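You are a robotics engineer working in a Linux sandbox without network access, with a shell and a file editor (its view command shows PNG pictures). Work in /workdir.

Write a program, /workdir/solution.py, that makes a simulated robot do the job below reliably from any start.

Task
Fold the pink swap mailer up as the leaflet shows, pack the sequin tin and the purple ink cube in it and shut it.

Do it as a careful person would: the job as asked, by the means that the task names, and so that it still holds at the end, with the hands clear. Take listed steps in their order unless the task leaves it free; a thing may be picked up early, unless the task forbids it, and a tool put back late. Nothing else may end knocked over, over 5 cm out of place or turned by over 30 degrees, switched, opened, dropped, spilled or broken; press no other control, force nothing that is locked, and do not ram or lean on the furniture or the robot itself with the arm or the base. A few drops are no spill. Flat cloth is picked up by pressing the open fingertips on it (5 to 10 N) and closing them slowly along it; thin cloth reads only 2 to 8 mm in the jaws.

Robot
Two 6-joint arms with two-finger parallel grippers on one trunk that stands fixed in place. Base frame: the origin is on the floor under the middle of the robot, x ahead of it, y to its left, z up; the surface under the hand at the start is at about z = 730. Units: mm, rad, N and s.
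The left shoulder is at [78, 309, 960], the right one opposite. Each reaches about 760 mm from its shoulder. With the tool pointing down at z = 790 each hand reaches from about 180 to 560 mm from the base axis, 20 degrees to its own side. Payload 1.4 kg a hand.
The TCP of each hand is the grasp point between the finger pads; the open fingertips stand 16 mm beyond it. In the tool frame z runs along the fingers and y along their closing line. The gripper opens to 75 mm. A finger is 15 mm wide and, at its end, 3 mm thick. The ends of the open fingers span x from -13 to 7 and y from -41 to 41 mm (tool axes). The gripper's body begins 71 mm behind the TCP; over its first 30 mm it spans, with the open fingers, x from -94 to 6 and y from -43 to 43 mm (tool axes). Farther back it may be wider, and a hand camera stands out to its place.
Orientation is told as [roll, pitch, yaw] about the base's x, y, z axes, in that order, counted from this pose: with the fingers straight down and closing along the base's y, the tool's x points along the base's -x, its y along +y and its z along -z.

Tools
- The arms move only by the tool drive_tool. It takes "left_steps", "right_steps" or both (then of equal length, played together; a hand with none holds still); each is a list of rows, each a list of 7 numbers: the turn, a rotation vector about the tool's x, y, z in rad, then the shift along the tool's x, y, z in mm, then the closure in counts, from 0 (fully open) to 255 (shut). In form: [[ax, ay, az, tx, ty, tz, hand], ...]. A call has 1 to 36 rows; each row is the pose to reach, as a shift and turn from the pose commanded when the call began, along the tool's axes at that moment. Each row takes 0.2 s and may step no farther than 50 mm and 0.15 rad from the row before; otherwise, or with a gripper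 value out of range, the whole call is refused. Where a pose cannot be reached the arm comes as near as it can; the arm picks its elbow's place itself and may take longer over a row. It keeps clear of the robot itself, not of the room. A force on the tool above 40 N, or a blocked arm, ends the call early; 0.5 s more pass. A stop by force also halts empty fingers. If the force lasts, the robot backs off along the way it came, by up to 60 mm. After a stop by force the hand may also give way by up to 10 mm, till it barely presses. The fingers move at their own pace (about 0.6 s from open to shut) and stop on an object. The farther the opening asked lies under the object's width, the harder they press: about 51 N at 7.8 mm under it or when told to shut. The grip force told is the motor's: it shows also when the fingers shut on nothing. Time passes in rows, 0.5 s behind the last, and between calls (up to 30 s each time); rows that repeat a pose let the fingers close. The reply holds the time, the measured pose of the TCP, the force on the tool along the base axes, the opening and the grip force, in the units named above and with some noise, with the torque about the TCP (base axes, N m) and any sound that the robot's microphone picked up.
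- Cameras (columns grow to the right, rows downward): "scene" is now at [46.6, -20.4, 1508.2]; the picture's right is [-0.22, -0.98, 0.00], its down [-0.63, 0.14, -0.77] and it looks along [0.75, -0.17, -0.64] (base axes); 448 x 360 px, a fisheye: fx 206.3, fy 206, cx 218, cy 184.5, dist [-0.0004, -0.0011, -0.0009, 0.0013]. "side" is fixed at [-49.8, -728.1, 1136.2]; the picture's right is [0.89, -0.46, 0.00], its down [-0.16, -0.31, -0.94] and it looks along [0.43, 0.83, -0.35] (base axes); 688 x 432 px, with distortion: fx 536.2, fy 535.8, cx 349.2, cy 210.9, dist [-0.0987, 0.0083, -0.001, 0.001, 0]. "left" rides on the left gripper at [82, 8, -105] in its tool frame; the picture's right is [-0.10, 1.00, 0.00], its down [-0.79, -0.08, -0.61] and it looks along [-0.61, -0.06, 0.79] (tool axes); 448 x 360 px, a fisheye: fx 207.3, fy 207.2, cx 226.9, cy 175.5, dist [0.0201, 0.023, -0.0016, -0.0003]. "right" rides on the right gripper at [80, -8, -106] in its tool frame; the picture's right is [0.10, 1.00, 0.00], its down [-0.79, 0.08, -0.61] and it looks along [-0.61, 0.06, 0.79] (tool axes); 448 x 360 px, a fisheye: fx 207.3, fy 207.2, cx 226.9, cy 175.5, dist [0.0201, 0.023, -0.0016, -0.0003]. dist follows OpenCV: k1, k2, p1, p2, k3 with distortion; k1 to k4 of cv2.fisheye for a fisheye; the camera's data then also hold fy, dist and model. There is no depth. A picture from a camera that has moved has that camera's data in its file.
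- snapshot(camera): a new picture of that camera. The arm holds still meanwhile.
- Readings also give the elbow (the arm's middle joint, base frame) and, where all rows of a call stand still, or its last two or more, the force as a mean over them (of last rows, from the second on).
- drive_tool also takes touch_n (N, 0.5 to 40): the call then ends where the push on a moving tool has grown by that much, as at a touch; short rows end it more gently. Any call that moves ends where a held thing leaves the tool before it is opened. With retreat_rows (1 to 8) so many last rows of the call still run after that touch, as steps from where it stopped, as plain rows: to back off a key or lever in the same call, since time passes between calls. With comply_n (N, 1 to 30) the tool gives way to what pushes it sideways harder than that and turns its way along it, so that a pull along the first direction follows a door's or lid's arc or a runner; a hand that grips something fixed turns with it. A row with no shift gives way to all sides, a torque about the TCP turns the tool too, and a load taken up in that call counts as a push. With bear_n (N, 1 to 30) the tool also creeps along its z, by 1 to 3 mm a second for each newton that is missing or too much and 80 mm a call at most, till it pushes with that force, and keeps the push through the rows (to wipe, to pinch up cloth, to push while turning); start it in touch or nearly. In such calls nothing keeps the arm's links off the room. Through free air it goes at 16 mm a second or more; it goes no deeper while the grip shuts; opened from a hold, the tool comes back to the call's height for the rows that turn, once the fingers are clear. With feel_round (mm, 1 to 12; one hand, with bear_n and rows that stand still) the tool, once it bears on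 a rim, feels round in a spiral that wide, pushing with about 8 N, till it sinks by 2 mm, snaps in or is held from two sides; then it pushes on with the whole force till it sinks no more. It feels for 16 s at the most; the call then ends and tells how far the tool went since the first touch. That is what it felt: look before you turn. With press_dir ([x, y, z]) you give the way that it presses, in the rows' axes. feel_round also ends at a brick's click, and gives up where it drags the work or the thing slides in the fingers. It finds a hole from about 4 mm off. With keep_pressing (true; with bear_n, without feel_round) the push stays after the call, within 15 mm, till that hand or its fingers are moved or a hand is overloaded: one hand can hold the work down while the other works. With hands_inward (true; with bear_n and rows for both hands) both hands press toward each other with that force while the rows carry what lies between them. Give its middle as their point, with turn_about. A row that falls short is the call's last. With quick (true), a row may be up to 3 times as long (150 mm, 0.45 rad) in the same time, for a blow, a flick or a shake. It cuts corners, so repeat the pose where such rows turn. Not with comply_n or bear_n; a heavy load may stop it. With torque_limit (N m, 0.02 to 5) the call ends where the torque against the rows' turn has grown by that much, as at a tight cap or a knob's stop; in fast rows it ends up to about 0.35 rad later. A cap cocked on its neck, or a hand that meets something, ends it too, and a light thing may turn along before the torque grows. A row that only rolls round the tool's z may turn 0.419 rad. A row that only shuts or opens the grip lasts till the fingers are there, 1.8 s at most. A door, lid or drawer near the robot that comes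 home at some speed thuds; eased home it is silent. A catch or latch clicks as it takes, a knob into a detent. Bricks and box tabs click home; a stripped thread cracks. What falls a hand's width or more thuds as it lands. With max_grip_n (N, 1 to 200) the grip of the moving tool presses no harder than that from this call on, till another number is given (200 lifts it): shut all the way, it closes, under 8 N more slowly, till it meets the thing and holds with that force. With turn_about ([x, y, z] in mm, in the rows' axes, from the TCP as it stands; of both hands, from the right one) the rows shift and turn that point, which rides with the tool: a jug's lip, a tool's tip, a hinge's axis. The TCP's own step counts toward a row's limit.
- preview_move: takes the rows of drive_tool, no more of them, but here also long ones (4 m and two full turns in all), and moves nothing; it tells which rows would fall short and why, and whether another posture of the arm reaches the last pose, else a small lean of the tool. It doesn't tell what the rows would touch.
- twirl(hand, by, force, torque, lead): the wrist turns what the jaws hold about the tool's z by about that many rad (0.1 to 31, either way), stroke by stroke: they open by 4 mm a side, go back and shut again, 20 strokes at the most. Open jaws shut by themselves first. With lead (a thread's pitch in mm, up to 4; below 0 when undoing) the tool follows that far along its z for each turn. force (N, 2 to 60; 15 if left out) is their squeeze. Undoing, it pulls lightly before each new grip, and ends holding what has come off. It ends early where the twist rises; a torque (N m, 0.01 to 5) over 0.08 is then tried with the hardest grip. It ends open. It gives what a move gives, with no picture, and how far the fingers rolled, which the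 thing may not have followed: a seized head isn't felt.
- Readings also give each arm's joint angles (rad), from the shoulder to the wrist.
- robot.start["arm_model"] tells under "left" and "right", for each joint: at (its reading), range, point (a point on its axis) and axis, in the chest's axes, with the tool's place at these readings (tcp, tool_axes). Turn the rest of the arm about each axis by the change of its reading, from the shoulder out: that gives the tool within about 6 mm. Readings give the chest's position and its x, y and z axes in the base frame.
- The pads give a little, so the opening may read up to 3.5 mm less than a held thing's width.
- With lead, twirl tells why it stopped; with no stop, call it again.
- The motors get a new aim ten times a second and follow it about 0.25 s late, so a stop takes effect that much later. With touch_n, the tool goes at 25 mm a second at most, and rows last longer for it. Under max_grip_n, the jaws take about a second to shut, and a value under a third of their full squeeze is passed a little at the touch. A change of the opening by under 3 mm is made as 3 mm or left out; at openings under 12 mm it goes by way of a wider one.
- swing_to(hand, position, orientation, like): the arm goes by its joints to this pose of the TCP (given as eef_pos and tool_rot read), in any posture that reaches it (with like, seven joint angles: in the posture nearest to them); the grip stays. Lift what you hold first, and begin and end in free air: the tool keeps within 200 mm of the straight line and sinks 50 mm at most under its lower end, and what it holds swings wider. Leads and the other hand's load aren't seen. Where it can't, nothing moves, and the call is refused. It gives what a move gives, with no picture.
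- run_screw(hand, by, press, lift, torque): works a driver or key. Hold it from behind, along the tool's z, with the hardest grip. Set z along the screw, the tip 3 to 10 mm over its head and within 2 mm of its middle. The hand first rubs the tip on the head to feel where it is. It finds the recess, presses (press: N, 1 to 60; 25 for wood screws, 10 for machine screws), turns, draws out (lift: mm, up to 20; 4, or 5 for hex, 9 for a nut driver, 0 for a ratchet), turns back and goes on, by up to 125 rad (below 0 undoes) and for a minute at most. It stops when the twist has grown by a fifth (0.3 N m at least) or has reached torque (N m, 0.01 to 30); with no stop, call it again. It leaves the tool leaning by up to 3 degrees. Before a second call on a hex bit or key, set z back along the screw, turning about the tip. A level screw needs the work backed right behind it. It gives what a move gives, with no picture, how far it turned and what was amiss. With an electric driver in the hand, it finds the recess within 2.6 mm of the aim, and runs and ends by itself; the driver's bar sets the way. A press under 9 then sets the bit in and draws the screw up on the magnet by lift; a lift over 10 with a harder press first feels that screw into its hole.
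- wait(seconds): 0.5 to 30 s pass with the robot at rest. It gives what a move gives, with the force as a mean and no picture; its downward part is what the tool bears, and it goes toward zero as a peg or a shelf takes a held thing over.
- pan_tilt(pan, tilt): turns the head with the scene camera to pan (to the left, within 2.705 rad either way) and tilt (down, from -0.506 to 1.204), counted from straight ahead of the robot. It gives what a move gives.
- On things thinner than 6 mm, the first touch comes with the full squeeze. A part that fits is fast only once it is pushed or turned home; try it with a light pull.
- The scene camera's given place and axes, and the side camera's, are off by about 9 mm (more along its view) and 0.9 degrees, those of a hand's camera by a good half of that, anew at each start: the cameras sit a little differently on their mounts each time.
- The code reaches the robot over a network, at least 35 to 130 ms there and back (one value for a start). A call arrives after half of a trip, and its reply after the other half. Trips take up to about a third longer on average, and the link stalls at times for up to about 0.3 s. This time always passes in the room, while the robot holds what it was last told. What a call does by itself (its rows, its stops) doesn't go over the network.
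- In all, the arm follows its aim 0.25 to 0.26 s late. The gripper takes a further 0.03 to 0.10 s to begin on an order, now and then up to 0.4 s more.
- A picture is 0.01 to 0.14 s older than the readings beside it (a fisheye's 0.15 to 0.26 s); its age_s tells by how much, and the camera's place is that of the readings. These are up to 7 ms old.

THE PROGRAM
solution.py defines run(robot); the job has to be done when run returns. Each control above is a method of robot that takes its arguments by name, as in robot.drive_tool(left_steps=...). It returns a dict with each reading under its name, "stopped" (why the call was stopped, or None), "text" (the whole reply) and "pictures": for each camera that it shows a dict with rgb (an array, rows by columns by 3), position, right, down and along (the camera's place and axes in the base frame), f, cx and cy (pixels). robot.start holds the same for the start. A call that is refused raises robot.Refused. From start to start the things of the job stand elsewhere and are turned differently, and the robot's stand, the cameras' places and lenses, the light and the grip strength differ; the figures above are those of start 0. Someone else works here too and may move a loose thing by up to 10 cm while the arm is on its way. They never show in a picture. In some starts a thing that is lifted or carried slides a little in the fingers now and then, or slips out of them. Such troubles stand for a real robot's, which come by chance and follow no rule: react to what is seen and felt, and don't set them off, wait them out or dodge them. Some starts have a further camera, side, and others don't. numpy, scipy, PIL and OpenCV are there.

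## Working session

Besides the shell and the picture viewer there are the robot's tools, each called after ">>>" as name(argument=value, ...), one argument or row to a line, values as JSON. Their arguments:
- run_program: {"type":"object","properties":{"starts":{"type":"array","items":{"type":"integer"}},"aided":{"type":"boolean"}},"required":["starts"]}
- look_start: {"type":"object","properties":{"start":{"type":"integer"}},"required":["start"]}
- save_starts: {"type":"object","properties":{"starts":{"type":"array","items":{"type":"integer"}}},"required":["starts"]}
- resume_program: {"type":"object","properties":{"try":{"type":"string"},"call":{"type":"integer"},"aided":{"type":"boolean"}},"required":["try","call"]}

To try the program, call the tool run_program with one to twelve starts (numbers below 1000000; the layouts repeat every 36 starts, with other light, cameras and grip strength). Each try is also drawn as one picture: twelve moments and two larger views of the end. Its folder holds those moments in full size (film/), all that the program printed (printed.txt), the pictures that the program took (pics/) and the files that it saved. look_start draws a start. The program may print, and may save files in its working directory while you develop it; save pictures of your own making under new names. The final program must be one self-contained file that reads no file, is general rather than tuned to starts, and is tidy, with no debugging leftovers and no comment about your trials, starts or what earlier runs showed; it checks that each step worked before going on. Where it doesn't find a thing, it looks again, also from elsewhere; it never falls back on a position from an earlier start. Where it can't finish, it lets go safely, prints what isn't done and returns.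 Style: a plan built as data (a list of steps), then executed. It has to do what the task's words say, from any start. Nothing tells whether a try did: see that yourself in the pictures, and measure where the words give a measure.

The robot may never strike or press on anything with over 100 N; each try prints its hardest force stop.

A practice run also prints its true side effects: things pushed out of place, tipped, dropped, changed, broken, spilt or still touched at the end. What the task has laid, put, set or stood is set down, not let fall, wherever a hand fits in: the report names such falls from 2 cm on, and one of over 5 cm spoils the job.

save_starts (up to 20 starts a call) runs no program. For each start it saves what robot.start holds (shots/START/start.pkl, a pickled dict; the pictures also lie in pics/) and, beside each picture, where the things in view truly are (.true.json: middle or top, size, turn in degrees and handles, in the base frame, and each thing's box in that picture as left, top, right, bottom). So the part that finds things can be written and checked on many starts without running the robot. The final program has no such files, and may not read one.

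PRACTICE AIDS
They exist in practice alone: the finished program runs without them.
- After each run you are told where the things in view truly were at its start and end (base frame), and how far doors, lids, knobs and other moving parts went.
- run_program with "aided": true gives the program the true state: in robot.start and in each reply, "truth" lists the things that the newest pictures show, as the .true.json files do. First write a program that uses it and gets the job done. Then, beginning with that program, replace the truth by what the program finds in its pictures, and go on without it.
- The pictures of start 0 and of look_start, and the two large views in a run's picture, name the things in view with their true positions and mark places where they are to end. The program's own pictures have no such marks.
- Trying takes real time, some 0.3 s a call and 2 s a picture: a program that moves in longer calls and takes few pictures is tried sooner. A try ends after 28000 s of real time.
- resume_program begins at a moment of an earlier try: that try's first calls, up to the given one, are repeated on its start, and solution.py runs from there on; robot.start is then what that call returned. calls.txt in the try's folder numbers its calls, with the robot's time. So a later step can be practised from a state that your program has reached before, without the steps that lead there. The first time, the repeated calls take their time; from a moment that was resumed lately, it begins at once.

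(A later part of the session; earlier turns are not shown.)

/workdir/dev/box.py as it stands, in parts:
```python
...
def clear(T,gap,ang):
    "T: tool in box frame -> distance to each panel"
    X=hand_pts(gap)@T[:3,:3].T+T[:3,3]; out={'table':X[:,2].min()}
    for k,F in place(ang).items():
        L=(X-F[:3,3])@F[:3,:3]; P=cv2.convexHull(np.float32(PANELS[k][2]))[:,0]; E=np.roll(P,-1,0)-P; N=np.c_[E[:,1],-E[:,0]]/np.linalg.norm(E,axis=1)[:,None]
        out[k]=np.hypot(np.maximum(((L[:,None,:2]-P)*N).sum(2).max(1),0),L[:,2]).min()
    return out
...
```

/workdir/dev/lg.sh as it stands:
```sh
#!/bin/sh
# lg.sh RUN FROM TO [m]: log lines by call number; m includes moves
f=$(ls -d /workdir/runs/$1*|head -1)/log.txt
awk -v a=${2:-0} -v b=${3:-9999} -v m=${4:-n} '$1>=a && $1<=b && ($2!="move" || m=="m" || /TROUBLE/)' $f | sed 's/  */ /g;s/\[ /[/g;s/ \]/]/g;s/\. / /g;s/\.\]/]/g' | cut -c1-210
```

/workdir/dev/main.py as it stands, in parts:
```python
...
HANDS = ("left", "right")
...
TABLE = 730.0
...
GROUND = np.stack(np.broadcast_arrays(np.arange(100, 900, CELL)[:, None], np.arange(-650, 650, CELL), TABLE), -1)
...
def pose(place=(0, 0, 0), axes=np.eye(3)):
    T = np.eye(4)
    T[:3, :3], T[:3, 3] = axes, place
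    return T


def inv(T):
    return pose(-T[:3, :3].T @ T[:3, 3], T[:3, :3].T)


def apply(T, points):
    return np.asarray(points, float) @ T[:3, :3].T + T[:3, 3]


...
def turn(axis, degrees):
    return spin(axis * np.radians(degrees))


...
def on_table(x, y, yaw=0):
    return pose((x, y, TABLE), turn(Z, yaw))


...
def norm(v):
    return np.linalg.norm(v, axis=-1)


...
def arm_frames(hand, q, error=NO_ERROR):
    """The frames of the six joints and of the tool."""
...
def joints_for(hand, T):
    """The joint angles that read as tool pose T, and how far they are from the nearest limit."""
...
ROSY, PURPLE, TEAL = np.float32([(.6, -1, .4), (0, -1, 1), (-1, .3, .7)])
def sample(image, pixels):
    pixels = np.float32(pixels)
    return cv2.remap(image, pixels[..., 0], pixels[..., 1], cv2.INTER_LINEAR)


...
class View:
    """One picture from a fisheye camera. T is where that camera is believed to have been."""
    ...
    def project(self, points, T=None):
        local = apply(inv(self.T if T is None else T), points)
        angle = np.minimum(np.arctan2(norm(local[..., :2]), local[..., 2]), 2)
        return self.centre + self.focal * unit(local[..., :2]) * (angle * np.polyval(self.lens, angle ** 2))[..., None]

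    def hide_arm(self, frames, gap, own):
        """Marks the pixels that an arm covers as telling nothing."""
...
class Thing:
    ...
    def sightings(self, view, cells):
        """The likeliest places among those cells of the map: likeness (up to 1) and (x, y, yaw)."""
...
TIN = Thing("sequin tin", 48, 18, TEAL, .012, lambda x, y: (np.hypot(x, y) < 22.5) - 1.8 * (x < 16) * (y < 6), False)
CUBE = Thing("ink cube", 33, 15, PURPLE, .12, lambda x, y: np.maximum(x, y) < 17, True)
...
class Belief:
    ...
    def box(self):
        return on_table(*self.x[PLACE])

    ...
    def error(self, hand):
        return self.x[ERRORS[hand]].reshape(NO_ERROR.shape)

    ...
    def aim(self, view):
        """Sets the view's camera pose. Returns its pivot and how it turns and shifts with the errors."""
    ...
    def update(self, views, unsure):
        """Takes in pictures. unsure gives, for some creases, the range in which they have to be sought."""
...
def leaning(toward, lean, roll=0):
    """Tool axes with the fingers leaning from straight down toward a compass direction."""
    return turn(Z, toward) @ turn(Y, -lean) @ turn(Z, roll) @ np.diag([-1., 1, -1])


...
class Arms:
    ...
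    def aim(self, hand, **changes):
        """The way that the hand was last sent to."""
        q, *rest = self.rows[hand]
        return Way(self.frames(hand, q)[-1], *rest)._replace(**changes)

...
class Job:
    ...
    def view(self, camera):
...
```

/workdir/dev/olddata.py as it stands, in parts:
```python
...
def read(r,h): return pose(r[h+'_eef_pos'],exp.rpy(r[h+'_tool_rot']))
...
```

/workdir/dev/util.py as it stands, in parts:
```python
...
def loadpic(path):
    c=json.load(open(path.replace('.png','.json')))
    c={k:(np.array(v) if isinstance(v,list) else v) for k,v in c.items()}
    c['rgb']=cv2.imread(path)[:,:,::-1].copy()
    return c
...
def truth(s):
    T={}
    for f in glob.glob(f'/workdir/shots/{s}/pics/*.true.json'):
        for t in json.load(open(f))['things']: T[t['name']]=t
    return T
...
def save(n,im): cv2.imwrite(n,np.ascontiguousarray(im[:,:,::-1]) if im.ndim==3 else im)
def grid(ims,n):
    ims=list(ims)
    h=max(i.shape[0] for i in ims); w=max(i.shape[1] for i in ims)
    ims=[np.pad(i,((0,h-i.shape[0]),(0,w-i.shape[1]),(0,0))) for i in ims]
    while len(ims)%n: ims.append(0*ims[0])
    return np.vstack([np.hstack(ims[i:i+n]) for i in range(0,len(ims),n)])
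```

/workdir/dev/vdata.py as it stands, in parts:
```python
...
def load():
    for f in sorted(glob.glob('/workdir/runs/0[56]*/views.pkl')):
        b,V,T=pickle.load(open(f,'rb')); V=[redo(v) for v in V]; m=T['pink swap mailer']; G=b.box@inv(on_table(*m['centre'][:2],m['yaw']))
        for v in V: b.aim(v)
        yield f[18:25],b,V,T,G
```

```bash
cd /workdir && sh dev/lg.sh 075_start4 0 999 m | awk '/STEP 9 /,/STEP 11/'; sh dev/lg.sh 075_start4 0 999 m | tail -8;  sh dev/lg.sh 075_start5 0 999 m | awk '/STEP 3 /,/END/';  sh dev/lg.sh 075_start6 0 999 m | awk '/STEP 3 /,/END/'
```

```text
137 STEP 9 crease the front wall
141 look take_tuck:1232 lrs [1.0] [398 -6 -0] d [-8.7 -2.2 -0.1] 
143 move press:966 r lag [9.9 5.6 5.3] F [-0.1 -0.3 20.3] g 0.0
146 look pry_tuck:1215 l [0.98] [398 -7 -0] d [-8.6 -2.7 -0.2] 
147 move pry_tuck:1216 l lag [0 2.7 -0.8] F [-0.6 4 3.5] g 37.2
148 move pry_tuck:1217 l lag [-1.4 11 8] F [-0.4 1.3 -0.3] g 36.9
149 move pry_tuck:1218 l lag [-2.8 -0.1 -1.8] F [-0.2 0.1 0.7] g 36.9
152 look pry_tuck:1219 lr [0.9] [396 -7 -0] d [-10.7 -3.1 -0] L=6/6 
154 move take_tuck:1239 l lag [-3.8 -5 0.3] F [0.2 1.7 0.6] g 50.2
156 move let_go:984 r lag [0.2 1.1 1.6] F [0.9 0.5 -1.1] g 0.0
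158 move press:966 r lag [5.1 2.5 1.6] F [0.2 0 20.3] g 0.0
159 move crease_front:1250 l lag [-2 -2.1 -2.8] F [-0.4 1 -3.8] g 1.1
161 move crease_front:1253 l lag [-2.4 -2.7 -2.7] F [0.3 0.4 1.8] g 1.1
162 move let_go:984 r lag [-0.4 -1.6 -0] F [1.4 0.3 -0.5] g 0.0
163 move crease_front:1255 l lag [1.1 1.2 -3.1] F [-0.8 -0.7 0.5] g 1.1
166 look crease_front:1257 rs [0.94] [390 -10 -1] d [-8.5 0.4 -0.3] tilt1 F=26/32 B=1/3 L=20/16 T=15/15 
166 STEP 10 crease the back wall
168 move press:966 r lag [9.7 2.2 1.8] F [-0.9 -1.4 22.1] g 0.0
169 move crease_back:1264 l lag [-2.1 -5 -4.7] F [-5.8 4.1 -3.6] g 1.1
170 move crease_back:1266 l lag [-1.9 -2.6 -2.9] F [2.2 -0.9 -1] g 1.1
171 move let_go:979 l lag [-1.8 -2.6 -2.7] F [0.3 -0.6 -0.2] g 1.1
173 move let_go:984 l lag [0.5 0.6 2.2] F [-0.5 -0.7 -0.1] g 23.2
174 move let_go:984 r lag [-2.1 0.8 -1.3] F [1.5 1.2 -1.2] g 0.0
178 look crease_back:1270 lrs [0.97] [392 -9 -1] d [-7.2 -1 -0.2] F=33/32 B=36/36 L=9/10 T=1/1 
178 STEP 11 raise the back wall
415 move let_go:984 r lag [2.3 -1.1 2.2] F [0.2 2.2 -1.7] g 74.9
421 look carry_out:1596 lrs [0.89] [430 1 -90] d [-5.7 -1.8 -0.9] L=-14 T=76 LW=97 RW=95 
435 PRINT pack the sequin tin: the sequin tin is not found within reach
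436 move let_go:984 l lag [-2.9 -0.4 1.9] F [0.6 -0.2 -0.7] g 74.5
437 move let_go:984 r lag [0.6 -1.5 0] F [1.1 1.8 -0.7] g 74.9
443 look carry_out:1596 lrs [0.9] [429 1 -90] d [-6.5 -2 -1] L=-14 T=74 LW=97 RW=94 
457 PRINT pack the sequin tin: the sequin tin is not found within reach
457 END sim 838 real 1040 cpu 41 pics 138
40 STEP 3 choose a place to work
44 look survey:902 lrs [0.99] [444 -70 110] d [1.1 3.6 0.2] 
44 STEP 4 stand the ink cube aside
55 move take:1160 l lag [0.1 0.7 -0.8] F [0.1 0.8 0.1] g 74.9
56 move set_down:1170 TROUBLE an arm would come too near the robot itself
56 PRINT stand the ink cube aside: an arm would come too near the robot itself
58 move free_hands:997 l lag [-0.2 -1 1.2] F [0.7 0.6 -0.9] g 32.8
60 move let_go:984 l lag [-0.9 -1.3 0.5] F [-1.1 0.4 -0.7] g 40.6
61 move let_go:984 r lag [-1.5 -0.9 2.1] F [-0.5 -0.2 -0.2] g 74.9
67 look carry_out:1596 lrs [0.99] [444 -70 110] d [0.9 4 0.1] 
75 move take:1160 l lag [-0.3 -0.6 -0.4] F [0.4 0.2 1.2] g 74.5
76 move set_down:1170 TROUBLE an arm would come too near the robot itself
76 PRINT stand the ink cube aside: an arm would come too near the robot itself
78 move free_hands:997 l lag [-0.3 -1.2 0.7] F [1 -0.9 -0.9] g 32.8
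80 move let_go:984 l lag [-1 0 2.2] F [-0.4 0.5 -1.6] g 40.6
81 move let_go:984 r lag [-1.2 -0.4 2.2] F [-0.4 0 -1.2] g 74.9
87 look carry_out:1596 lrs [0.99] [444 -70 110] d [1.1 3.8 0.1] 
95 move take:1160 l lag [-0.2 0.8 -1.4] F [-0.3 -0.1 0.8] g 74.5
96 move set_down:1170 TROUBLE an arm would come too near the robot itself
96 PRINT stand the ink cube aside: an arm would come too near the robot itself
96 END sim 138 real 97 cpu 11 pics 35
40 STEP 3 choose a place to work
44 look survey:902 lrs [1.0] [348 -0 -96] d [-5.3 -10 -0.3] 
44 STEP 4 stand the ink cube aside
52 move take:1160 l lag [-0.6 -1.3 -3.1] F [0.3 -0.4 0.5] g 75.0
54 move set_down:1170 l lag [1.3 1.5 -0.8] F [-0.9 -4.2 0.5] g 32.5
55 move set_down:1171 l lag [1 -0.7 -1.3] F [-0.4 0.1 0.7] g 32.5
57 move let_go:984 l lag [0.7 -0 2.8] F [1 3.5 -1.4] g 40.6
58 STEP 5 stand the sequin tin aside
68 PRINT stand the sequin tin aside: the sequin tin is not found within reach
69 move let_go:984 l lag [1.8 0.6 2.3] F [0.4 -0.5 -1] g 74.7
70 move let_go:984 r lag [0.1 0.9 0.5] F [0.2 0.4 -0.5] g 75.0
76 look carry_out:1596 lrs [1.0] [348 -0 -96] d [-5.3 -10.2 -0.3] 
85 PRINT stand the sequin tin aside: the sequin tin is not found within reach
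86 move let_go:984 l lag [0.1 1.3 2.2] F [0.6 -0.8 -1.6] g 74.7
87 move let_go:984 r lag [-0.1 1.9 1.5] F [-0.2 -0.2 -0.3] g 75.0
93 look carry_out:1596 lrs [1.0] [348 0 -96] d [-4.9 -9.9 -0.3] 
102 PRINT stand the sequin tin aside: the sequin tin is not found within reach
102 END sim 139 real 102 cpu 15 pics 41
```

```bash
cd /workdir && cat dev/viz.py | head -40; ls runs/075_start6/pics | sed -n '30,70p' | grep png | tr '\n' ' '; ls runs/075_start6/*.pkl runs/075_start4/*.pkl | tr '\n' ' '; ls runs/075_start4/pics | grep png | tail -32 | tr '\n' ' '; sed -n 55,70p runs/075_start6/calls.txt
```

```text
import os; os.environ['OPENBLAS_NUM_THREADS']='1'
from main import *
from util import save,grid,loadpic,truth
np.set_printoptions(precision=1,suppress=True,linewidth=200)
def overlay(b,v,lab='',k=1):
    b.aim(v); F=b.panels(); e=v.edges(F,b.x[ANGLES],v.silhouette(F)); im=np.uint8(255*(v.rgb/255.)**.75)
    im[...,2]=np.where(v.known>0,im[...,2],np.maximum(im[...,2],110))
    A=np.array([[-k,0,447*k],[0,-k,359*k]],float)
    if v.name=='scene': c=v.project(F[0,:3,3]+[0,0,30]); A=np.array([[2.6,0,224-2.6*c[0]],[0,2.6,180-2.6*c[1]]])*k
    im=cv2.warpAffine(im,A,(int(448*k),int(360*k)),flags=cv2.INTER_CUBIC)
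    if len(e.pixel):
      off,pl=v.seek(e,3)
      for p,o,s in zip(e.pixel@A[:,:2].T+A[:,2],off,pl): cv2.circle(im,tuple(np.int32(p*16).tolist()),14,(0,255,0) if s>.25 and abs(o)<1.5 else (0,0,255),-1,cv2.LINE_AA,4)
    cv2.putText(im,lab,(4,16),0,.5,(255,255,0),2); return im
041_right.png 045_right.png 049_right.png 053_left.png 054_right.png 055_scene.png 056_left.png 057_right.png 058_scene.png 062_left.png 075_left.png 076_right.png 077_scene.png 080_right.png 084_right.png 091_left.png 092_right.png 093_scene.png 094_left.png 095_right.png 096_scene.png runs/075_start4/ck_111.pkl runs/075_start4/ck_124.pkl runs/075_start4/ck_137.pkl runs/075_start4/ck_166.pkl runs/075_start4/ck_178.pkl runs/075_start4/ck_204.pkl runs/075_start4/ck_218.pkl runs/075_start4/ck_22.pkl runs/075_start4/ck_240.pkl runs/075_start4/ck_247.pkl runs/075_start4/ck_265.pkl runs/075_start4/ck_291.pkl runs/075_start4/ck_298.pkl runs/075_start4/ck_316.pkl runs/075_start4/ck_342.pkl runs/075_start4/ck_365.pkl runs/075_start4/ck_394.pkl runs/075_start4/ck_40.pkl runs/075_start4/ck_44.pkl runs/075_start4/ck_5.pkl runs/075_start4/ck_58.pkl runs/075_start4/ck_73.pkl runs/075_start6/ck_22.pkl runs/075_start6/ck_40.pkl runs/075_start6/ck_44.pkl runs/075_start6/ck_5.pkl runs/075_start6/ck_58.pkl 411_right.png 412_scene.png 415_left.png 421_left.png 422_right.png 434_left.png 435_right.png 436_scene.png 444_right.png 447_left.png 448_right.png 449_scene.png 452_right.png 455_right.png 461_left.png 462_right.png 463_scene.png 466_right.png 469_left.png 470_right.png 471_scene.png 474_right.png 477_right.png 483_left.png 484_right.png 485_scene.png 488_right.png 491_left.png 492_right.png 493_scene.png 496_right.png 499_right.png 55 88.3 s drive_tool
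56 89.9 s drive_tool
57 91.1 s drive_tool
58 95.0 s drive_tool
59 96.4 s wait
60 96.4 s snapshot
61 97.0 s snapshot
62 97.5 s snapshot
63 100.4 s drive_tool
64 101.8 s wait
65 101.8 s snapshot
66 103.2 s drive_tool
67 104.6 s wait
68 104.7 s snapshot
69 106.5 s drive_tool
70 107.8 s drive_tool
```

```bash
cd /workdir && cat dev/vdata.py dev/dry.py
```

```text
from viz import *
import pickle,glob
def redo(v):
    w=View(v.name,v.data,v.q); w.known*=v.known; w.data=v.data; return w
def load():
    for f in sorted(glob.glob('/workdir/runs/0[56]*/views.pkl')):
        b,V,T=pickle.load(open(f,'rb')); V=[redo(v) for v in V]; m=T['pink swap mailer']; G=b.box@inv(on_table(*m['centre'][:2],m['yaw']))
        for v in V: b.aim(v)
        yield f[18:25],b,V,T,G
"""kinematic dry run of the whole plan: perfect looks, no physics"""
import sys,traceback; sys.path.insert(0,'/workdir/dev')
from viz import *
import main,pickle
class Mock:
    class Refused(Exception): pass
    def __init__(s,st):
        s.start=dict(st); s.r={k:v for k,v in st.items() if k!='pictures'}; s.r['stopped']=None; s.n=0; s.rows=0
        s.T={h:pose(st[h+'_eef_pos'],Rotation.from_euler('xyz',st[h+'_tool_rot']).as_matrix()@leaning(0,0)) for h in HANDS}
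    def drive_tool(s,**k):
        s.n+=1
        for h in HANDS:
            if h+'_steps' in k:
                r=np.vstack([np.zeros(7),k[h+'_steps']]); d=np.diff(r,axis=0); n=len(d)
                assert norm(d[:,3:6]).max()<50 and max(norm(rotvec(spin(a[:3]).T@spin(b[:3]))) for a,b in zip(r,r[1:]))<.15,'step too long'
                s.T[h]=s.T[h]@pose(r[-1,3:6],spin(r[-1,:3])); s.r[h+'_eef_pos']=s.T[h][:3,3]; s.r[h+'_tool_rot']=Rotation.from_matrix(s.T[h][:3,:3]@leaning(0,0).T).as_euler('xyz')
                s.r[h+'_finger_gap']=max(75-r[-1,6]/3.4,33 if k.get('max_grip_n')==15 else 1)
        s.rows+=n
        return dict(s.r,heard='click')
    def wait(s,**k): return dict(s.r)
    pan_tilt=wait
REST=dict(front=18,back=34,lid=4)
STAT={}
def dry(st,skip=(),verbose=False,seed=0):
    T=truth(st); robot=Mock(pickle.load(open(f'/workdir/shots/{st}/start.pkl','rb'))); job=Job(robot); b=job.belief; m=T['pink swap mailer']; pics=[0]
    rng=np.random.default_rng(st+100*seed)
    for h in HANDS:
        b.mount[h]=inv(job.arms.reading(h))@View(h,robot.start['pictures'][h]).told; b.x[ERRORS[h]]=rng.normal(size=56)*error_spread()*.75*(seed>0)
    b.x[PLACE]=*m['centre'][:2],m['yaw']; job.found=True
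    for t,n in ((TIN,'sequin tin'),(CUBE,'purple ink cube')): job.things[t]=np.array([*T[n]['centre'][:2],T[n]['yaw']])
    def look(cameras=CAMERAS,shift=0,sweep=0,**u):
        pics[0]+=len(cameras)
        for c,(lo,hi) in u.items(): b.expect(**{c:90 if (c,hi)==('lid',92) else (lo+hi)/2})
        return [type('V',(),dict(told=np.eye(4)))]
    job.look=look; job.view=lambda c:pics.__setitem__(0,pics[0]+1)
    edge={27:360,32:340,24:320}.get(st,230); far={20:595,28:595,30:600}.get(st,edge+450)
    def survey(c):
        job.inland=distance_to(~((GROUND[...,0]>edge)&(GROUND[...,1]>{8:-340,20:-340}.get(st,-500))&(GROUND[...,1]<400))); job.headroom=distance_to((GROUND[...,0]>far)&(abs(GROUND[...,1])<170))
    job.survey=survey; main.camera_mount=lambda v,m,g:b.mount['left']; Thing.sightings=lambda t,v,c:iter([(.9,job.things[t])])
    worst={}; drive0=job.arms.drive
    def drive(rows,*a,**k):
        for h,line in rows.items():
            for i,r in enumerate(line):
                F=job.arms.command(h,r); q,room=joints_for(h,F[-1]); j=np.minimum(q-LIMITS[:,0],LIMITS[:,1]-q).argmin(); B=arm_balls(F)
                worst[h[0]]=min(worst.get(h[0],(9,0)),(round(float(room),2),int(j)))
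                worst['ped']=min(worst.get('ped',999),int(gap_to_pedestal(B)))
                if 1: worst['arms']=min(worst.get('arms',999),int(gap_between(B,arm_balls(job.arms.command(other(h),rows[other(h)][i] if other(h) in rows else job.arms.rows[other(h)])))))
        drive0(rows,*a,**k)
    job.arms.drive=drive
    for k,step in enumerate(PLAN):
        worst.clear()
        if k in skip: continue
        try: step.action(job,*step.arguments)
        except (Trouble,AssertionError) as e:
            print(st,'FAIL',k,step.name,e,[f'{f.name}:{f.lineno}' for f in traceback.extract_tb(e.__traceback__)[1:3]]); return
        STAT.setdefault(step.name,[]).append(dict(worst))
        if verbose: print(k,step.name,worst,robot.n,pics)
if __name__=='__main__':
    a=sys.argv[1:]
    for s in eval(a[0]): dry(s,verbose='v' in a,seed=int(a[1]),skip=(1,2,7,8)*('q' in a))
    if 's' in a:
        for n,L in STAT.items(): print(n[:32],{k:sorted(w[k] for w in L if k in w)[:1+2*(len(k)>1)] for k in ('l','r','ped','arms') if any(k in w for w in L)})
```

```bash
cd /workdir && cat > /tmp/t2.py <<'E'
import sys,pickle,json; sys.path.insert(0,'dev')
import harness
from viz import *
import util,inspect
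print(inspect.getsource(util.loadpic),inspect.getsource(util.grid))
from PIL import Image
ims=[np.array(Image.open(f).convert('RGB'))[::-1,::-1] for f in ['runs/075_start6/pics/080_right.png','runs/075_start6/pics/084_right.png','runs/075_start6/pics/076_right.png','runs/075_start4/pics/444_right.png','runs/075_start4/pics/452_right.png','runs/075_start4/pics/448_right.png']]
Image.fromarray(np.vstack([np.hstack(ims[:3]),np.hstack(ims[3:])])).save('/tmp/a.jpg',quality=88)
E
python3 /tmp/t2.py
```

```text
def loadpic(path):
    c=json.load(open(path.replace('.png','.json')))
    c={k:(np.array(v) if isinstance(v,list) else v) for k,v in c.items()}
    c['rgb']=cv2.imread(path)[:,:,::-1].copy()
    return c
 def grid(ims,n):
    ims=list(ims)
    h=max(i.shape[0] for i in ims); w=max(i.shape[1] for i in ims)
    ims=[np.pad(i,((0,h-i.shape[0]),(0,w-i.shape[1]),(0,0))) for i in ims]
    while len(ims)%n: ims.append(0*ims[0])
    return np.vstack([np.hstack(ims[i:i+n]) for i in range(0,len(ims),n)])
```

View /tmp/a.jpg

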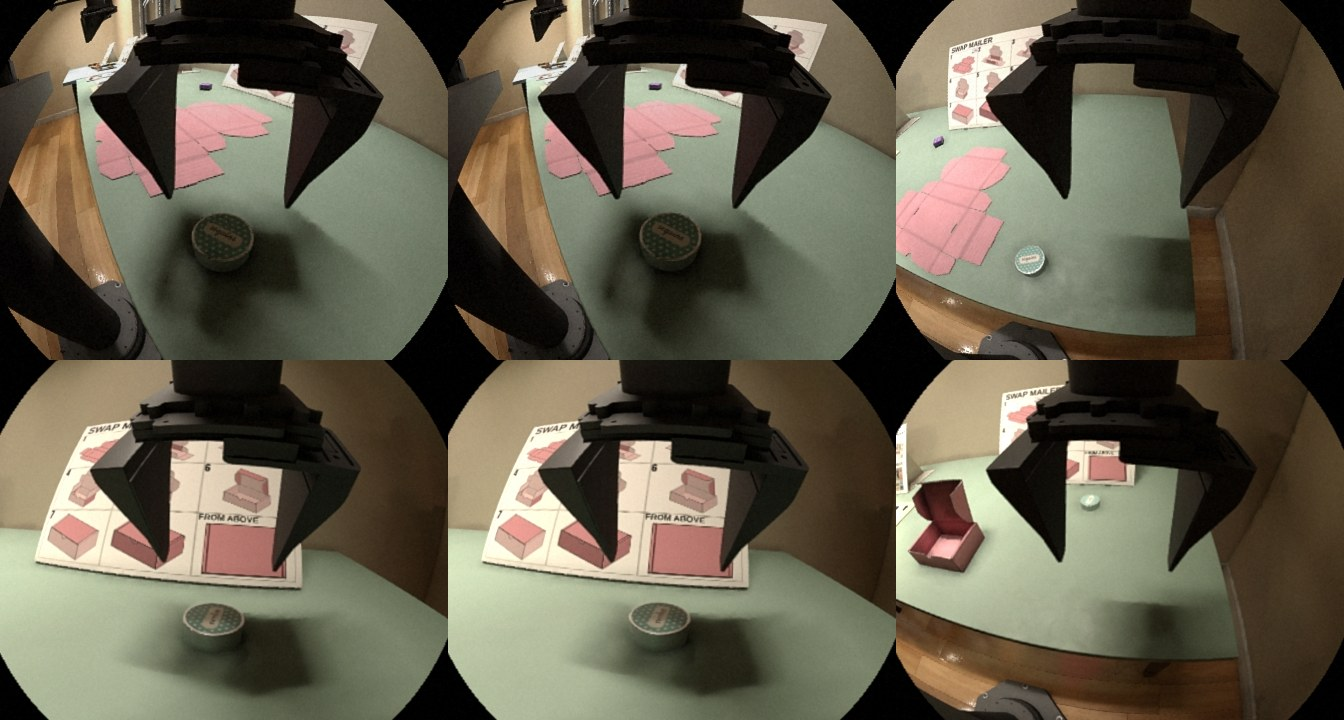

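```bash
cd /workdir && cat > dev/idata.py <<'E'
"""item views out of the pics folders of harness runs (belief from a checkpoint)"""
import sys,pickle,json,glob,re; sys.path.insert(0,'/workdir/dev')
import harness
from viz import *
def views(run,lo,hi,ck):
    job=pickle.load(open(f'/workdir/runs/{run}/ck_{ck}.pkl','rb'))[0]; b=job.belief; st=pickle.load(open(f"/workdir/shots/{run.split('start')[1]}/start.pkl",'rb'))
    for f in sorted(glob.glob(f'/workdir/runs/{run}/pics/*.png')):
        n,c=f.split('/')[-1][:-4].split('_')
        if not lo<=int(n)<=hi or c=='side': continue
        d=loadpic(f); v=View(c,d); v.data=d
        if c in HANDS:
            R=pose(st[c+'_eef_pos'],Rotation.from_euler('xyz',st[c+'_tool_rot']).as_matrix()@leaning(0,0))
            v.q=joints_for(c,v.told@inv(inv(R)@View(c,st['pictures'][c]).told))[0]
        b.aim(v)
        if c in HANDS: v.hide_arm(arm_frames(c,v.q,b.error(c)),75,True)
        yield f'{run[-1]}/{n}{c[0]}',job,v
E
cat > /tmp/t3.py <<'E'
from idata import *
rows=[]
for s in (1,2,3,4,5,6):
    run=f'075_start{s}'; cks=sorted(int(re.findall(r'ck_(\d+)',f)[0]) for f in glob.glob(f'runs/{run}/ck_*'))
    T=truth(s); t0=np.array(T['sequin tin']['centre'][:2]); m=T['pink swap mailer']
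    j0=pickle.load(open(f'runs/{run}/ck_44.pkl','rb'))[0]; G=j0.belief.box@inv(on_table(*m['centre'][:2],m['yaw'])); p0=apply(G,(*t0,TABLE))[:2]
    jl=pickle.load(open(f'runs/{run}/ck_{cks[min(7,len(cks)-1)]}.pkl','rb'))[0]; p1=jl.things.get(TIN,p0)[:2]
    print(s,p0,p1,cks[:8],cks[-4:])
E
cd /workdir && PYTHONPATH=dev python3 /tmp/t3.py; for s in 1 2 3 4; do ls runs/075_start$s/pics | grep png | sed 's/.png//;s/_\(.\).*/\1/' | awk '$1+0>55 && $1+0<100' | tr '\n' ' '; echo; done
```

```text
056r 057s 060l 073l 074r 075s 078r 091s 098l 099r 
056r 057s 060l 064l 065r 066s 069r 082s 089l 090r 097l 098r 
056r 057s 061l 074l 075r 076s 079r 094l 095r 097s 098l 099r 
056l 057r 058s 061l 074l 075r 077s 080r 093s Traceback (most recent call last):
  File "/tmp/t3.py", line 1, in <module>
    from idata import *
  File "/workdir/dev/idata.py", line 3, in <module>
    import harness
  File "/workdir/dev/harness.py", line 3, in <module>
    from viz import *
  File "/workdir/dev/viz.py", line 2, in <module>
    from main import *
  File "/workdir/dev/main.py", line 14, in <module>
    import cv2
ModuleNotFoundError: No module named 'cv2'
```

```bash
cd /workdir && cat > /tmp/t3.py <<'E'
import sys; sys.path.insert(0,'/workdir/dev')
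from idata import *
import vdata
D=[]
for s in (1,2,3,4,5,6):
    run=f'075_start{s}'; cks=sorted(int(re.findall(r'ck_(\d+)',f)[0]) for f in glob.glob(f'runs/{run}/ck_*'))
    T=truth(s); m=T['pink swap mailer']
    j0=pickle.load(open(f'runs/{run}/ck_44.pkl','rb'))[0]; G=j0.belief.box@inv(on_table(*m['centre'][:2],m['yaw']))
    P={t:apply(G,T[n]['centre'])[:2] for t,n in ((TIN,'sequin tin'),(CUBE,'purple ink cube'))}
    for lab,job,v in views(run,53,{1:78,2:69,3:79,4:80,5:62,6:84}[s],44):
        n=int(lab[2:-1])
        for t in P:
            if t is TIN or n<63: D.append((lab,t,v,P[t],job.inland>0))
    if s in(1,3,4):
        c=cks[{1:-3,3:-4,4:-1}[s]]; jl=pickle.load(open(f'runs/{run}/ck_{c}.pkl','rb'))[0]
        L=[x for x in views(run,c+15,c+60,c) if x[2].name=='right' and norm(x[2].T[:2,3]-jl.things[TIN][:2])<200 and x[2].T[2,3]<TABLE+260]
        for lab,job,v in L[:1]: D.append((lab,TIN,v,jl.things[TIN][:2],job.inland>0))
for lab,b,V,T,G in vdata.load():
    for i,v in enumerate(V):
        for t,n in ((TIN,'sequin tin'),(CUBE,'purple ink cube')):
            if n in T: D.append((f'{lab[-2:]}/{i}{v.name[0]}',t,v,apply(G,T[n]['centre'])[:2],(GROUND[...,0]>280)&(GROUND[...,0]<600)&(abs(GROUND[...,1])<340)))
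D=[d for d in D if sample(d[2].known,d[2].project(np.array([[[*d[3],TABLE+17]]])))[0,0]>.5]
print(len(D),sum(d[1] is TIN for d in D)); pickle.dump([(l,t,(v.name,v.data,v.T,np.packbits(v.known>0)),p,c) for l,t,v,p,c in D],open('/tmp/items.pkl','wb'))
E
python3 /tmp/t3.py; cat > dev/itest.py <<'E'
import sys; sys.path.insert(0,'/workdir/dev')
import harness,pickle,glob
from viz import *
def load():
    for f in ['/tmp/items.pkl']+sorted(glob.glob('/workdir/runs/*/ov/item*.pkl')):
      for l,t,(n,d,T,k),p,c in pickle.load(open(f,'rb')):
        v=View(n,d); v.T=T; v.known=np.float32(np.unpackbits(k).reshape(360,448)); yield l,t,v,p,c
def patch(v,p,h,r=45,s=1.):
    g=np.stack(np.broadcast_arrays(p[0]+np.arange(-r,r,s)[:,None],p[1]+np.arange(-r,r,s),TABLE+h),-1); return v.project(g)
E
cat > /tmp/t4.py <<'E'
import sys; sys.path.insert(0,'/workdir/dev')
from itest import *
ims=[]
for l,t,v,p,c in load():
    if t is TIN and v.name!='left':
        sc,q=next(t.sightings(v,norm(GROUND[...,:2]-p)<25)); px=patch(v,q if sc>.45 else p,18); nz=lambda a:np.repeat(np.uint8(np.clip(128+50*(a-a.mean())/a.std(),0,255))[...,None],3,2)
        rgb=sample(v.rgb,px); im=np.vstack([np.uint8(np.clip(rgb*(150/rgb.mean()),0,255)),nz(sample(v.logs@TEAL,px)),nz(sample(v.logs[...,0],px))]); cv2.putText(im,f'{l} {sc:.2f}',(0,10),0,.35,(255,0,0),1); ims.append(im)
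print(len(ims)); save('/tmp/a.jpg',grid(ims[:45],15))
E
python3 /tmp/t4.py
```

```text
131 79
62
```

View /tmp/a.jpg

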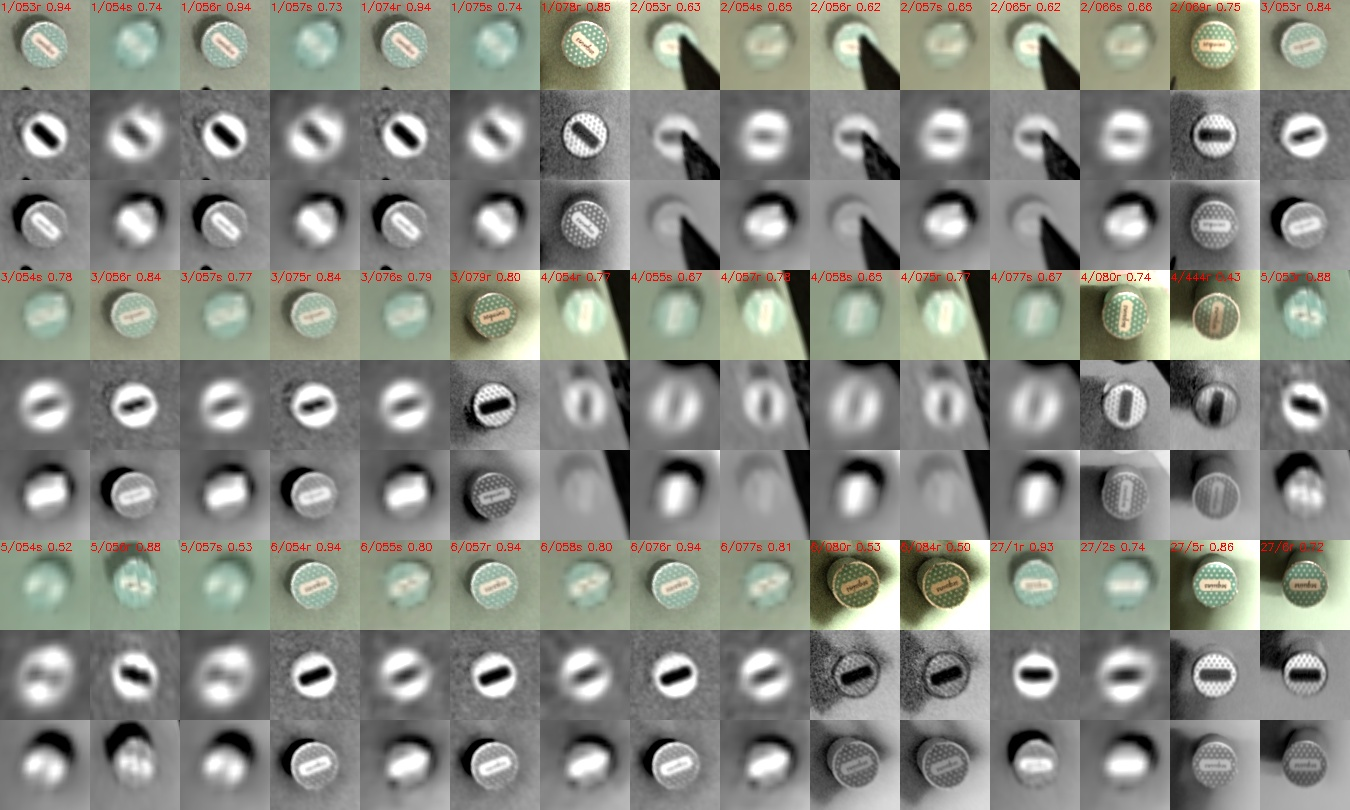

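```bash
cd /workdir && cat > /tmp/t5.py <<'E'
import sys; sys.path.insert(0,'/workdir/dev')
from itest import *
class T2:
    FINE=4
    def __init__(s,t,pattern,hp,k,contrast,half=21,lo=1.3,tint=None):
        s.__dict__.update(t.__dict__); s.hp,s.k,s.contrast,s.lo=hp,k,contrast,lo; s.patterns={}
        if tint is not None: s.tint=np.float32(tint)
        steps=np.arange(-half-15,half+16)*1.25
        for yaw in np.arange(15)*(6 if s.square else 12):
            x,y=np.tensordot(turn(Z,-yaw)[:2,:2],np.meshgrid(steps,steps,indexing='ij'),1)
            sh=s.band(np.float32(pattern(abs(x),abs(y))))[15:-15,15:-15]; s.patterns[yaw]=(sh-sh.mean())/sh.std()/sh.size
    def band(s,a): return cv2.GaussianBlur(a,(0,0),s.lo)-s.k*cv2.GaussianBlur(a,(0,0),s.hp)
    def score(s,view):
        ground=cv2.resize(GROUND+s.height*Z,None,fx=4,fy=4); key=(id(view),s.height)
        if key not in PX: PX.clear(); PX[key]=np.float32(view.project(ground))
        pixels,size=PX[key],s.patterns[0].shape
        known,tint=sample(view.known,pixels),sample(view.logs@s.tint,pixels); share=cv2.blur(known,size)
        tint=s.band(known*tint+(1-known)*cv2.blur(known*tint,size)/(share+1e-3))
        spread=np.sqrt(abs(cv2.blur(tint**2,size)-cv2.blur(tint,size)**2)+s.contrast**2)
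        return np.max([cv2.filter2D(tint,-1,p) for p in s.patterns.values()],0)/spread*(share>.6),ground
PX={}
old=lambda x,y:(np.hypot(x,y)<22.5)-1.8*(x<16)*(y<6)
rim=lambda x,y:1.8*(np.hypot(x,y)<22.3)-.8*(np.hypot(x,y)<24)-1.8*(x<16)*(y<6)
V={'old':T2(TIN,old,5,0,.012),'rim':T2(TIN,rim,5,0,.012),'hp5':T2(TIN,rim,5,1,.008),'hp8':T2(TIN,rim,8,1,.01),'hp5.8':T2(TIN,rim,5,.8,.01),'hp3.8':T2(TIN,rim,3,.8,.007),'hp4.9':T2(TIN,rim,4,.9,.007)}
sq=lambda x,y:np.maximum(x,y)<17
C={'old':T2(CUBE,sq,5,0,.12),'hp5.8':T2(CUBE,sq,5,.8,.04),'hp4.9':T2(CUBE,sq,4,.9,.03)}
R={}
for l,t,v,p,c in load():
    near=norm(v.T[:3,3]-[*p,TABLE])<260
    for n,d in (V if t is TIN else C).items():
        sc,g=d.score(v); r=norm(g[...,:2]-p); ok=np.kron(c,np.ones((4,4)))>0
        R.setdefault((t.name,near,n),[]).append((sc[r<22].max(),(sc*ok*((r<130)|(not near)))[r>40].max()))
for k,a in sorted(R.items()):
    a=np.array(a); print(k,len(a),'true',np.sort(a[:,0])[:5].round(2).tolist(),'med %.2f'%np.median(a[:,0]),'false',np.sort(a[:,1])[-3:].round(2).tolist())
E
python3 /tmp/t5.py
```

```text
('ink cube', np.False_, 'hp4.9') 35 true [0.38999998569488525, 0.4000000059604645, 0.4300000071525574, 0.4399999976158142, 0.44999998807907104] med 0.57 false [0.4399999976158142, 0.44999998807907104, 0.4699999988079071]
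('ink cube', np.False_, 'hp5.8') 35 true [0.47999998927116394, 0.49000000953674316, 0.5199999809265137, 0.5199999809265137, 0.5299999713897705] med 0.67 false [0.46000000834465027, 0.47999998927116394, 0.49000000953674316]
('ink cube', np.False_, 'old') 35 true [0.6000000238418579, 0.6100000143051147, 0.6200000047683716, 0.6200000047683716, 0.6299999952316284] med 0.74 false [0.4000000059604645, 0.4300000071525574, 0.4399999976158142]
('ink cube', np.True_, 'hp4.9') 17 true [0.03999999910593033, 0.5199999809265137, 0.5600000023841858, 0.5799999833106995, 0.6299999952316284] med 0.74 false [0.3199999928474426, 0.4099999964237213, 0.8199999928474426]
('ink cube', np.True_, 'hp5.8') 17 true [0.03999999910593033, 0.5899999737739563, 0.6000000238418579, 0.6200000047683716, 0.6700000166893005] med 0.79 false [0.3199999928474426, 0.4099999964237213, 0.8199999928474426]
('ink cube', np.True_, 'old') 17 true [0.0, 0.6000000238418579, 0.6499999761581421, 0.6600000262260437, 0.7400000095367432] med 0.83 false [0.2800000011920929, 0.33000001311302185, 0.75]
('sequin tin', np.False_, 'hp3.8') 63 true [0.09000000357627869, 0.10999999940395355, 0.14000000059604645, 0.15000000596046448, 0.20999999344348907] med 0.50 false [0.47999998927116394, 0.49000000953674316, 0.5099999904632568]
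('sequin tin', np.False_, 'hp4.9') 63 true [0.12999999523162842, 0.12999999523162842, 0.15000000596046448, 0.1599999964237213, 0.23999999463558197] med 0.55 false [0.5600000023841858, 0.5600000023841858, 0.6000000238418579]
('sequin tin', np.False_, 'hp5') 63 true [0.14000000059604645, 0.1599999964237213, 0.17000000178813934, 0.17000000178813934, 0.25] med 0.58 false [0.6000000238418579, 0.6000000238418579, 0.6700000166893005]
('sequin tin', np.False_, 'hp5.8') 63 true [0.12999999523162842, 0.14000000059604645, 0.18000000715255737, 0.1899999976158142, 0.25] med 0.58 false [0.5699999928474426, 0.5699999928474426, 0.6000000238418579]
('sequin tin', np.False_, 'hp8') 63 true [0.1899999976158142, 0.20000000298023224, 0.25999999046325684, 0.25999999046325684, 0.30000001192092896] med 0.65 false [0.6299999952316284, 0.6399999856948853, 0.6499999761581421]
('sequin tin', np.False_, 'old') 63 true [0.1599999964237213, 0.23999999463558197, 0.3100000023841858, 0.3100000023841858, 0.3100000023841858] med 0.72 false [0.5600000023841858, 0.5600000023841858, 0.5699999928474426]
('sequin tin', np.False_, 'rim') 63 true [0.1599999964237213, 0.2199999988079071, 0.2800000011920929, 0.3100000023841858, 0.3100000023841858] med 0.67 false [0.5400000214576721, 0.550000011920929, 0.5600000023841858]
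('sequin tin', np.True_, 'hp3.8') 16 true [0.5400000214576721, 0.6499999761581421, 0.6600000262260437, 0.7400000095367432, 0.7599999904632568] med 0.82 false [0.38999998569488525, 0.4300000071525574, 0.44999998807907104]
('sequin tin', np.True_, 'hp4.9') 16 true [0.6100000143051147, 0.7099999785423279, 0.7300000190734863, 0.7799999713897705, 0.8100000023841858] med 0.85 false [0.49000000953674316, 0.5199999809265137, 0.5400000214576721]
('sequin tin', np.True_, 'hp5') 16 true [0.6600000262260437, 0.75, 0.7599999904632568, 0.8100000023841858, 0.8299999833106995] med 0.88 false [0.5600000023841858, 0.5799999833106995, 0.6000000238418579]
('sequin tin', np.True_, 'hp5.8') 16 true [0.6000000238418579, 0.699999988079071, 0.7200000286102295, 0.7900000214576721, 0.8100000023841858] med 0.87 false [0.5, 0.5299999713897705, 0.5400000214576721]
('sequin tin', np.True_, 'hp8') 16 true [0.6399999856948853, 0.7400000095367432, 0.75, 0.8299999833106995, 0.8299999833106995] med 0.90 false [0.6000000238418579, 0.6100000143051147, 0.6200000047683716]
('sequin tin', np.True_, 'old') 16 true [0.41999998688697815, 0.5, 0.5299999713897705, 0.6000000238418579, 0.6399999856948853] med 0.74 false [0.33000001311302185, 0.3400000035762787, 0.3499999940395355]
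('sequin tin', np.True_, 'rim') 16 true [0.4000000059604645, 0.5, 0.5299999713897705, 0.6299999952316284, 0.6499999761581421] med 0.77 false [0.3100000023841858, 0.3199999928474426, 0.33000001311302185]
```

```bash
cd /workdir && python3 - <<'E'
s=open('/tmp/t5.py').read(); i=s.index("V={'old'")
s=s[:i]+'''
ring=lambda x,y:1.*(abs(np.hypot(x,y)-23.2)<1.1)+.8*(x<16)*(y<6)
V={'old':T2(TIN,old,5,0,.012),'hp8':T2(TIN,rim,8,.8,.01),'lum':T2(TIN,ring,3,1,.01,lo=1,tint=(1,0,0)),'lum2':T2(TIN,ring,2.2,1,.006,lo=1,tint=(1,0,0)),'lum3':T2(TIN,ring,3,1,.01,lo=1.3,tint=(1,0,0))}
R={}
for l,t,v,p,c in load():
    if t is not TIN: continue
    near=bool(norm(v.T[:3,3]-[*p,TABLE])<260); S={}
    for n,d in V.items(): S[n],g=d.score(v)
    for a in('old','hp8'):
        for b in ('lum','lum2'): S[a+b]=(S[a]+S[b])/2
    r=norm(g[...,:2]-p); ok=np.kron(c,np.ones((4,4)))>0
    for n,sc in S.items(): R.setdefault((near,v.name[0],n),[]).append((sc[r<22].max(),(sc*ok*((r<130)|(not near)))[r>40].max()))
f=lambda a:' '.join('%.2f'%x for x in a)
for k,a in sorted(R.items()):
    if k[1]=='l' or (not k[0] and k[2] not in('old','oldlum','hp8lum')): continue
    a=np.array(a); print(k,len(a),'true',f(np.sort(a[:,0])[:5]),'med %.2f'%np.median(a[:,0]),'false',f(np.sort(a[:,1])[-3:]),'wins',(a[:,0]>a[:,1]).sum())
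'''
open('/tmp/t6.py','w').write(s)
E
python3 /tmp/t6.py
```

```text
(False, 'r', 'hp8lum') 23 true 0.00 0.00 0.05 0.06 0.12 med 0.49 false 0.32 0.39 0.40 wins 16
(False, 'r', 'old') 23 true 0.00 0.00 0.08 0.09 0.15 med 0.77 false 0.56 0.57 0.62 wins 16
(False, 'r', 'oldlum') 23 true 0.00 0.00 0.05 0.06 0.10 med 0.49 false 0.30 0.33 0.43 wins 16
(False, 's', 'hp8lum') 23 true 0.00 0.17 0.20 0.21 0.22 med 0.32 false 0.34 0.36 0.36 wins 13
(False, 's', 'old') 23 true 0.00 0.18 0.19 0.20 0.21 med 0.65 false 0.54 0.56 0.57 wins 16
(False, 's', 'oldlum') 23 true 0.00 0.13 0.13 0.15 0.15 med 0.33 false 0.31 0.33 0.34 wins 16
(True, 'r', 'hp8') 16 true 0.00 -0.00 0.10 0.15 0.15 med 0.76 false 0.53 0.56 0.57 wins 13
(True, 'r', 'hp8lum') 16 true 0.00 0.00 0.06 0.08 0.10 med 0.70 false 0.36 0.40 0.41 wins 13
(True, 'r', 'hp8lum2') 16 true 0.00 0.00 0.05 0.08 0.08 med 0.69 false 0.34 0.36 0.38 wins 13
(True, 'r', 'lum') 16 true 0.00 0.00 0.04 0.04 0.14 med 0.54 false 0.28 0.29 0.31 wins 11
(True, 'r', 'lum2') 16 true 0.00 0.00 0.03 0.03 0.10 med 0.52 false 0.25 0.26 0.28 wins 11
(True, 'r', 'lum3') 16 true 0.00 0.00 0.04 0.04 0.15 med 0.55 false 0.31 0.32 0.34 wins 11
(True, 'r', 'old') 16 true 0.00 0.00 0.11 0.11 0.15 med 0.61 false 0.31 0.34 0.35 wins 13
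(True, 'r', 'oldlum') 16 true 0.00 0.00 0.06 0.08 0.11 med 0.61 false 0.27 0.29 0.31 wins 13
(True, 'r', 'oldlum2') 16 true 0.00 0.00 0.06 0.08 0.09 med 0.62 false 0.26 0.26 0.28 wins 13
```

```bash
cd /workdir && sed -i 's/    near=bool(norm/    PX.clear(); near=bool(norm/' /tmp/t6.py && python3 /tmp/t6.py
```

```text
(False, 'r', 'hp8lum') 23 true 0.38 0.39 0.39 0.42 0.44 med 0.60 false 0.32 0.32 0.32 wins 23
(False, 'r', 'old') 23 true 0.62 0.62 0.62 0.76 0.76 med 0.84 false 0.55 0.56 0.57 wins 23
(False, 'r', 'oldlum') 23 true 0.40 0.40 0.40 0.42 0.46 med 0.60 false 0.29 0.30 0.30 wins 23
(False, 's', 'hp8lum') 23 true 0.26 0.27 0.27 0.28 0.32 med 0.37 false 0.32 0.34 0.34 wins 19
(False, 's', 'old') 23 true 0.51 0.52 0.56 0.58 0.64 med 0.72 false 0.48 0.53 0.54 wins 23
(False, 's', 'oldlum') 23 true 0.26 0.27 0.27 0.30 0.33 med 0.40 false 0.29 0.30 0.30 wins 23
(True, 'r', 'hp8') 16 true 0.59 0.70 0.72 0.81 0.82 med 0.88 false 0.53 0.56 0.57 wins 16
(True, 'r', 'hp8lum') 16 true 0.65 0.66 0.66 0.66 0.69 med 0.70 false 0.36 0.40 0.41 wins 16
(True, 'r', 'hp8lum2') 16 true 0.65 0.65 0.65 0.66 0.68 med 0.70 false 0.34 0.36 0.38 wins 16
(True, 'r', 'lum') 16 true 0.38 0.44 0.44 0.50 0.53 med 0.57 false 0.28 0.29 0.31 wins 16
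(True, 'r', 'lum2') 16 true 0.37 0.41 0.42 0.48 0.51 med 0.55 false 0.25 0.26 0.28 wins 16
(True, 'r', 'lum3') 16 true 0.38 0.46 0.46 0.52 0.54 med 0.58 false 0.31 0.32 0.34 wins 16
(True, 'r', 'old') 16 true 0.42 0.50 0.53 0.60 0.64 med 0.74 false 0.33 0.34 0.35 wins 16
(True, 'r', 'oldlum') 16 true 0.57 0.59 0.60 0.61 0.61 med 0.64 false 0.27 0.29 0.31 wins 16
(True, 'r', 'oldlum2') 16 true 0.57 0.58 0.60 0.60 0.60 med 0.63 false 0.26 0.26 0.28 wins 16
```

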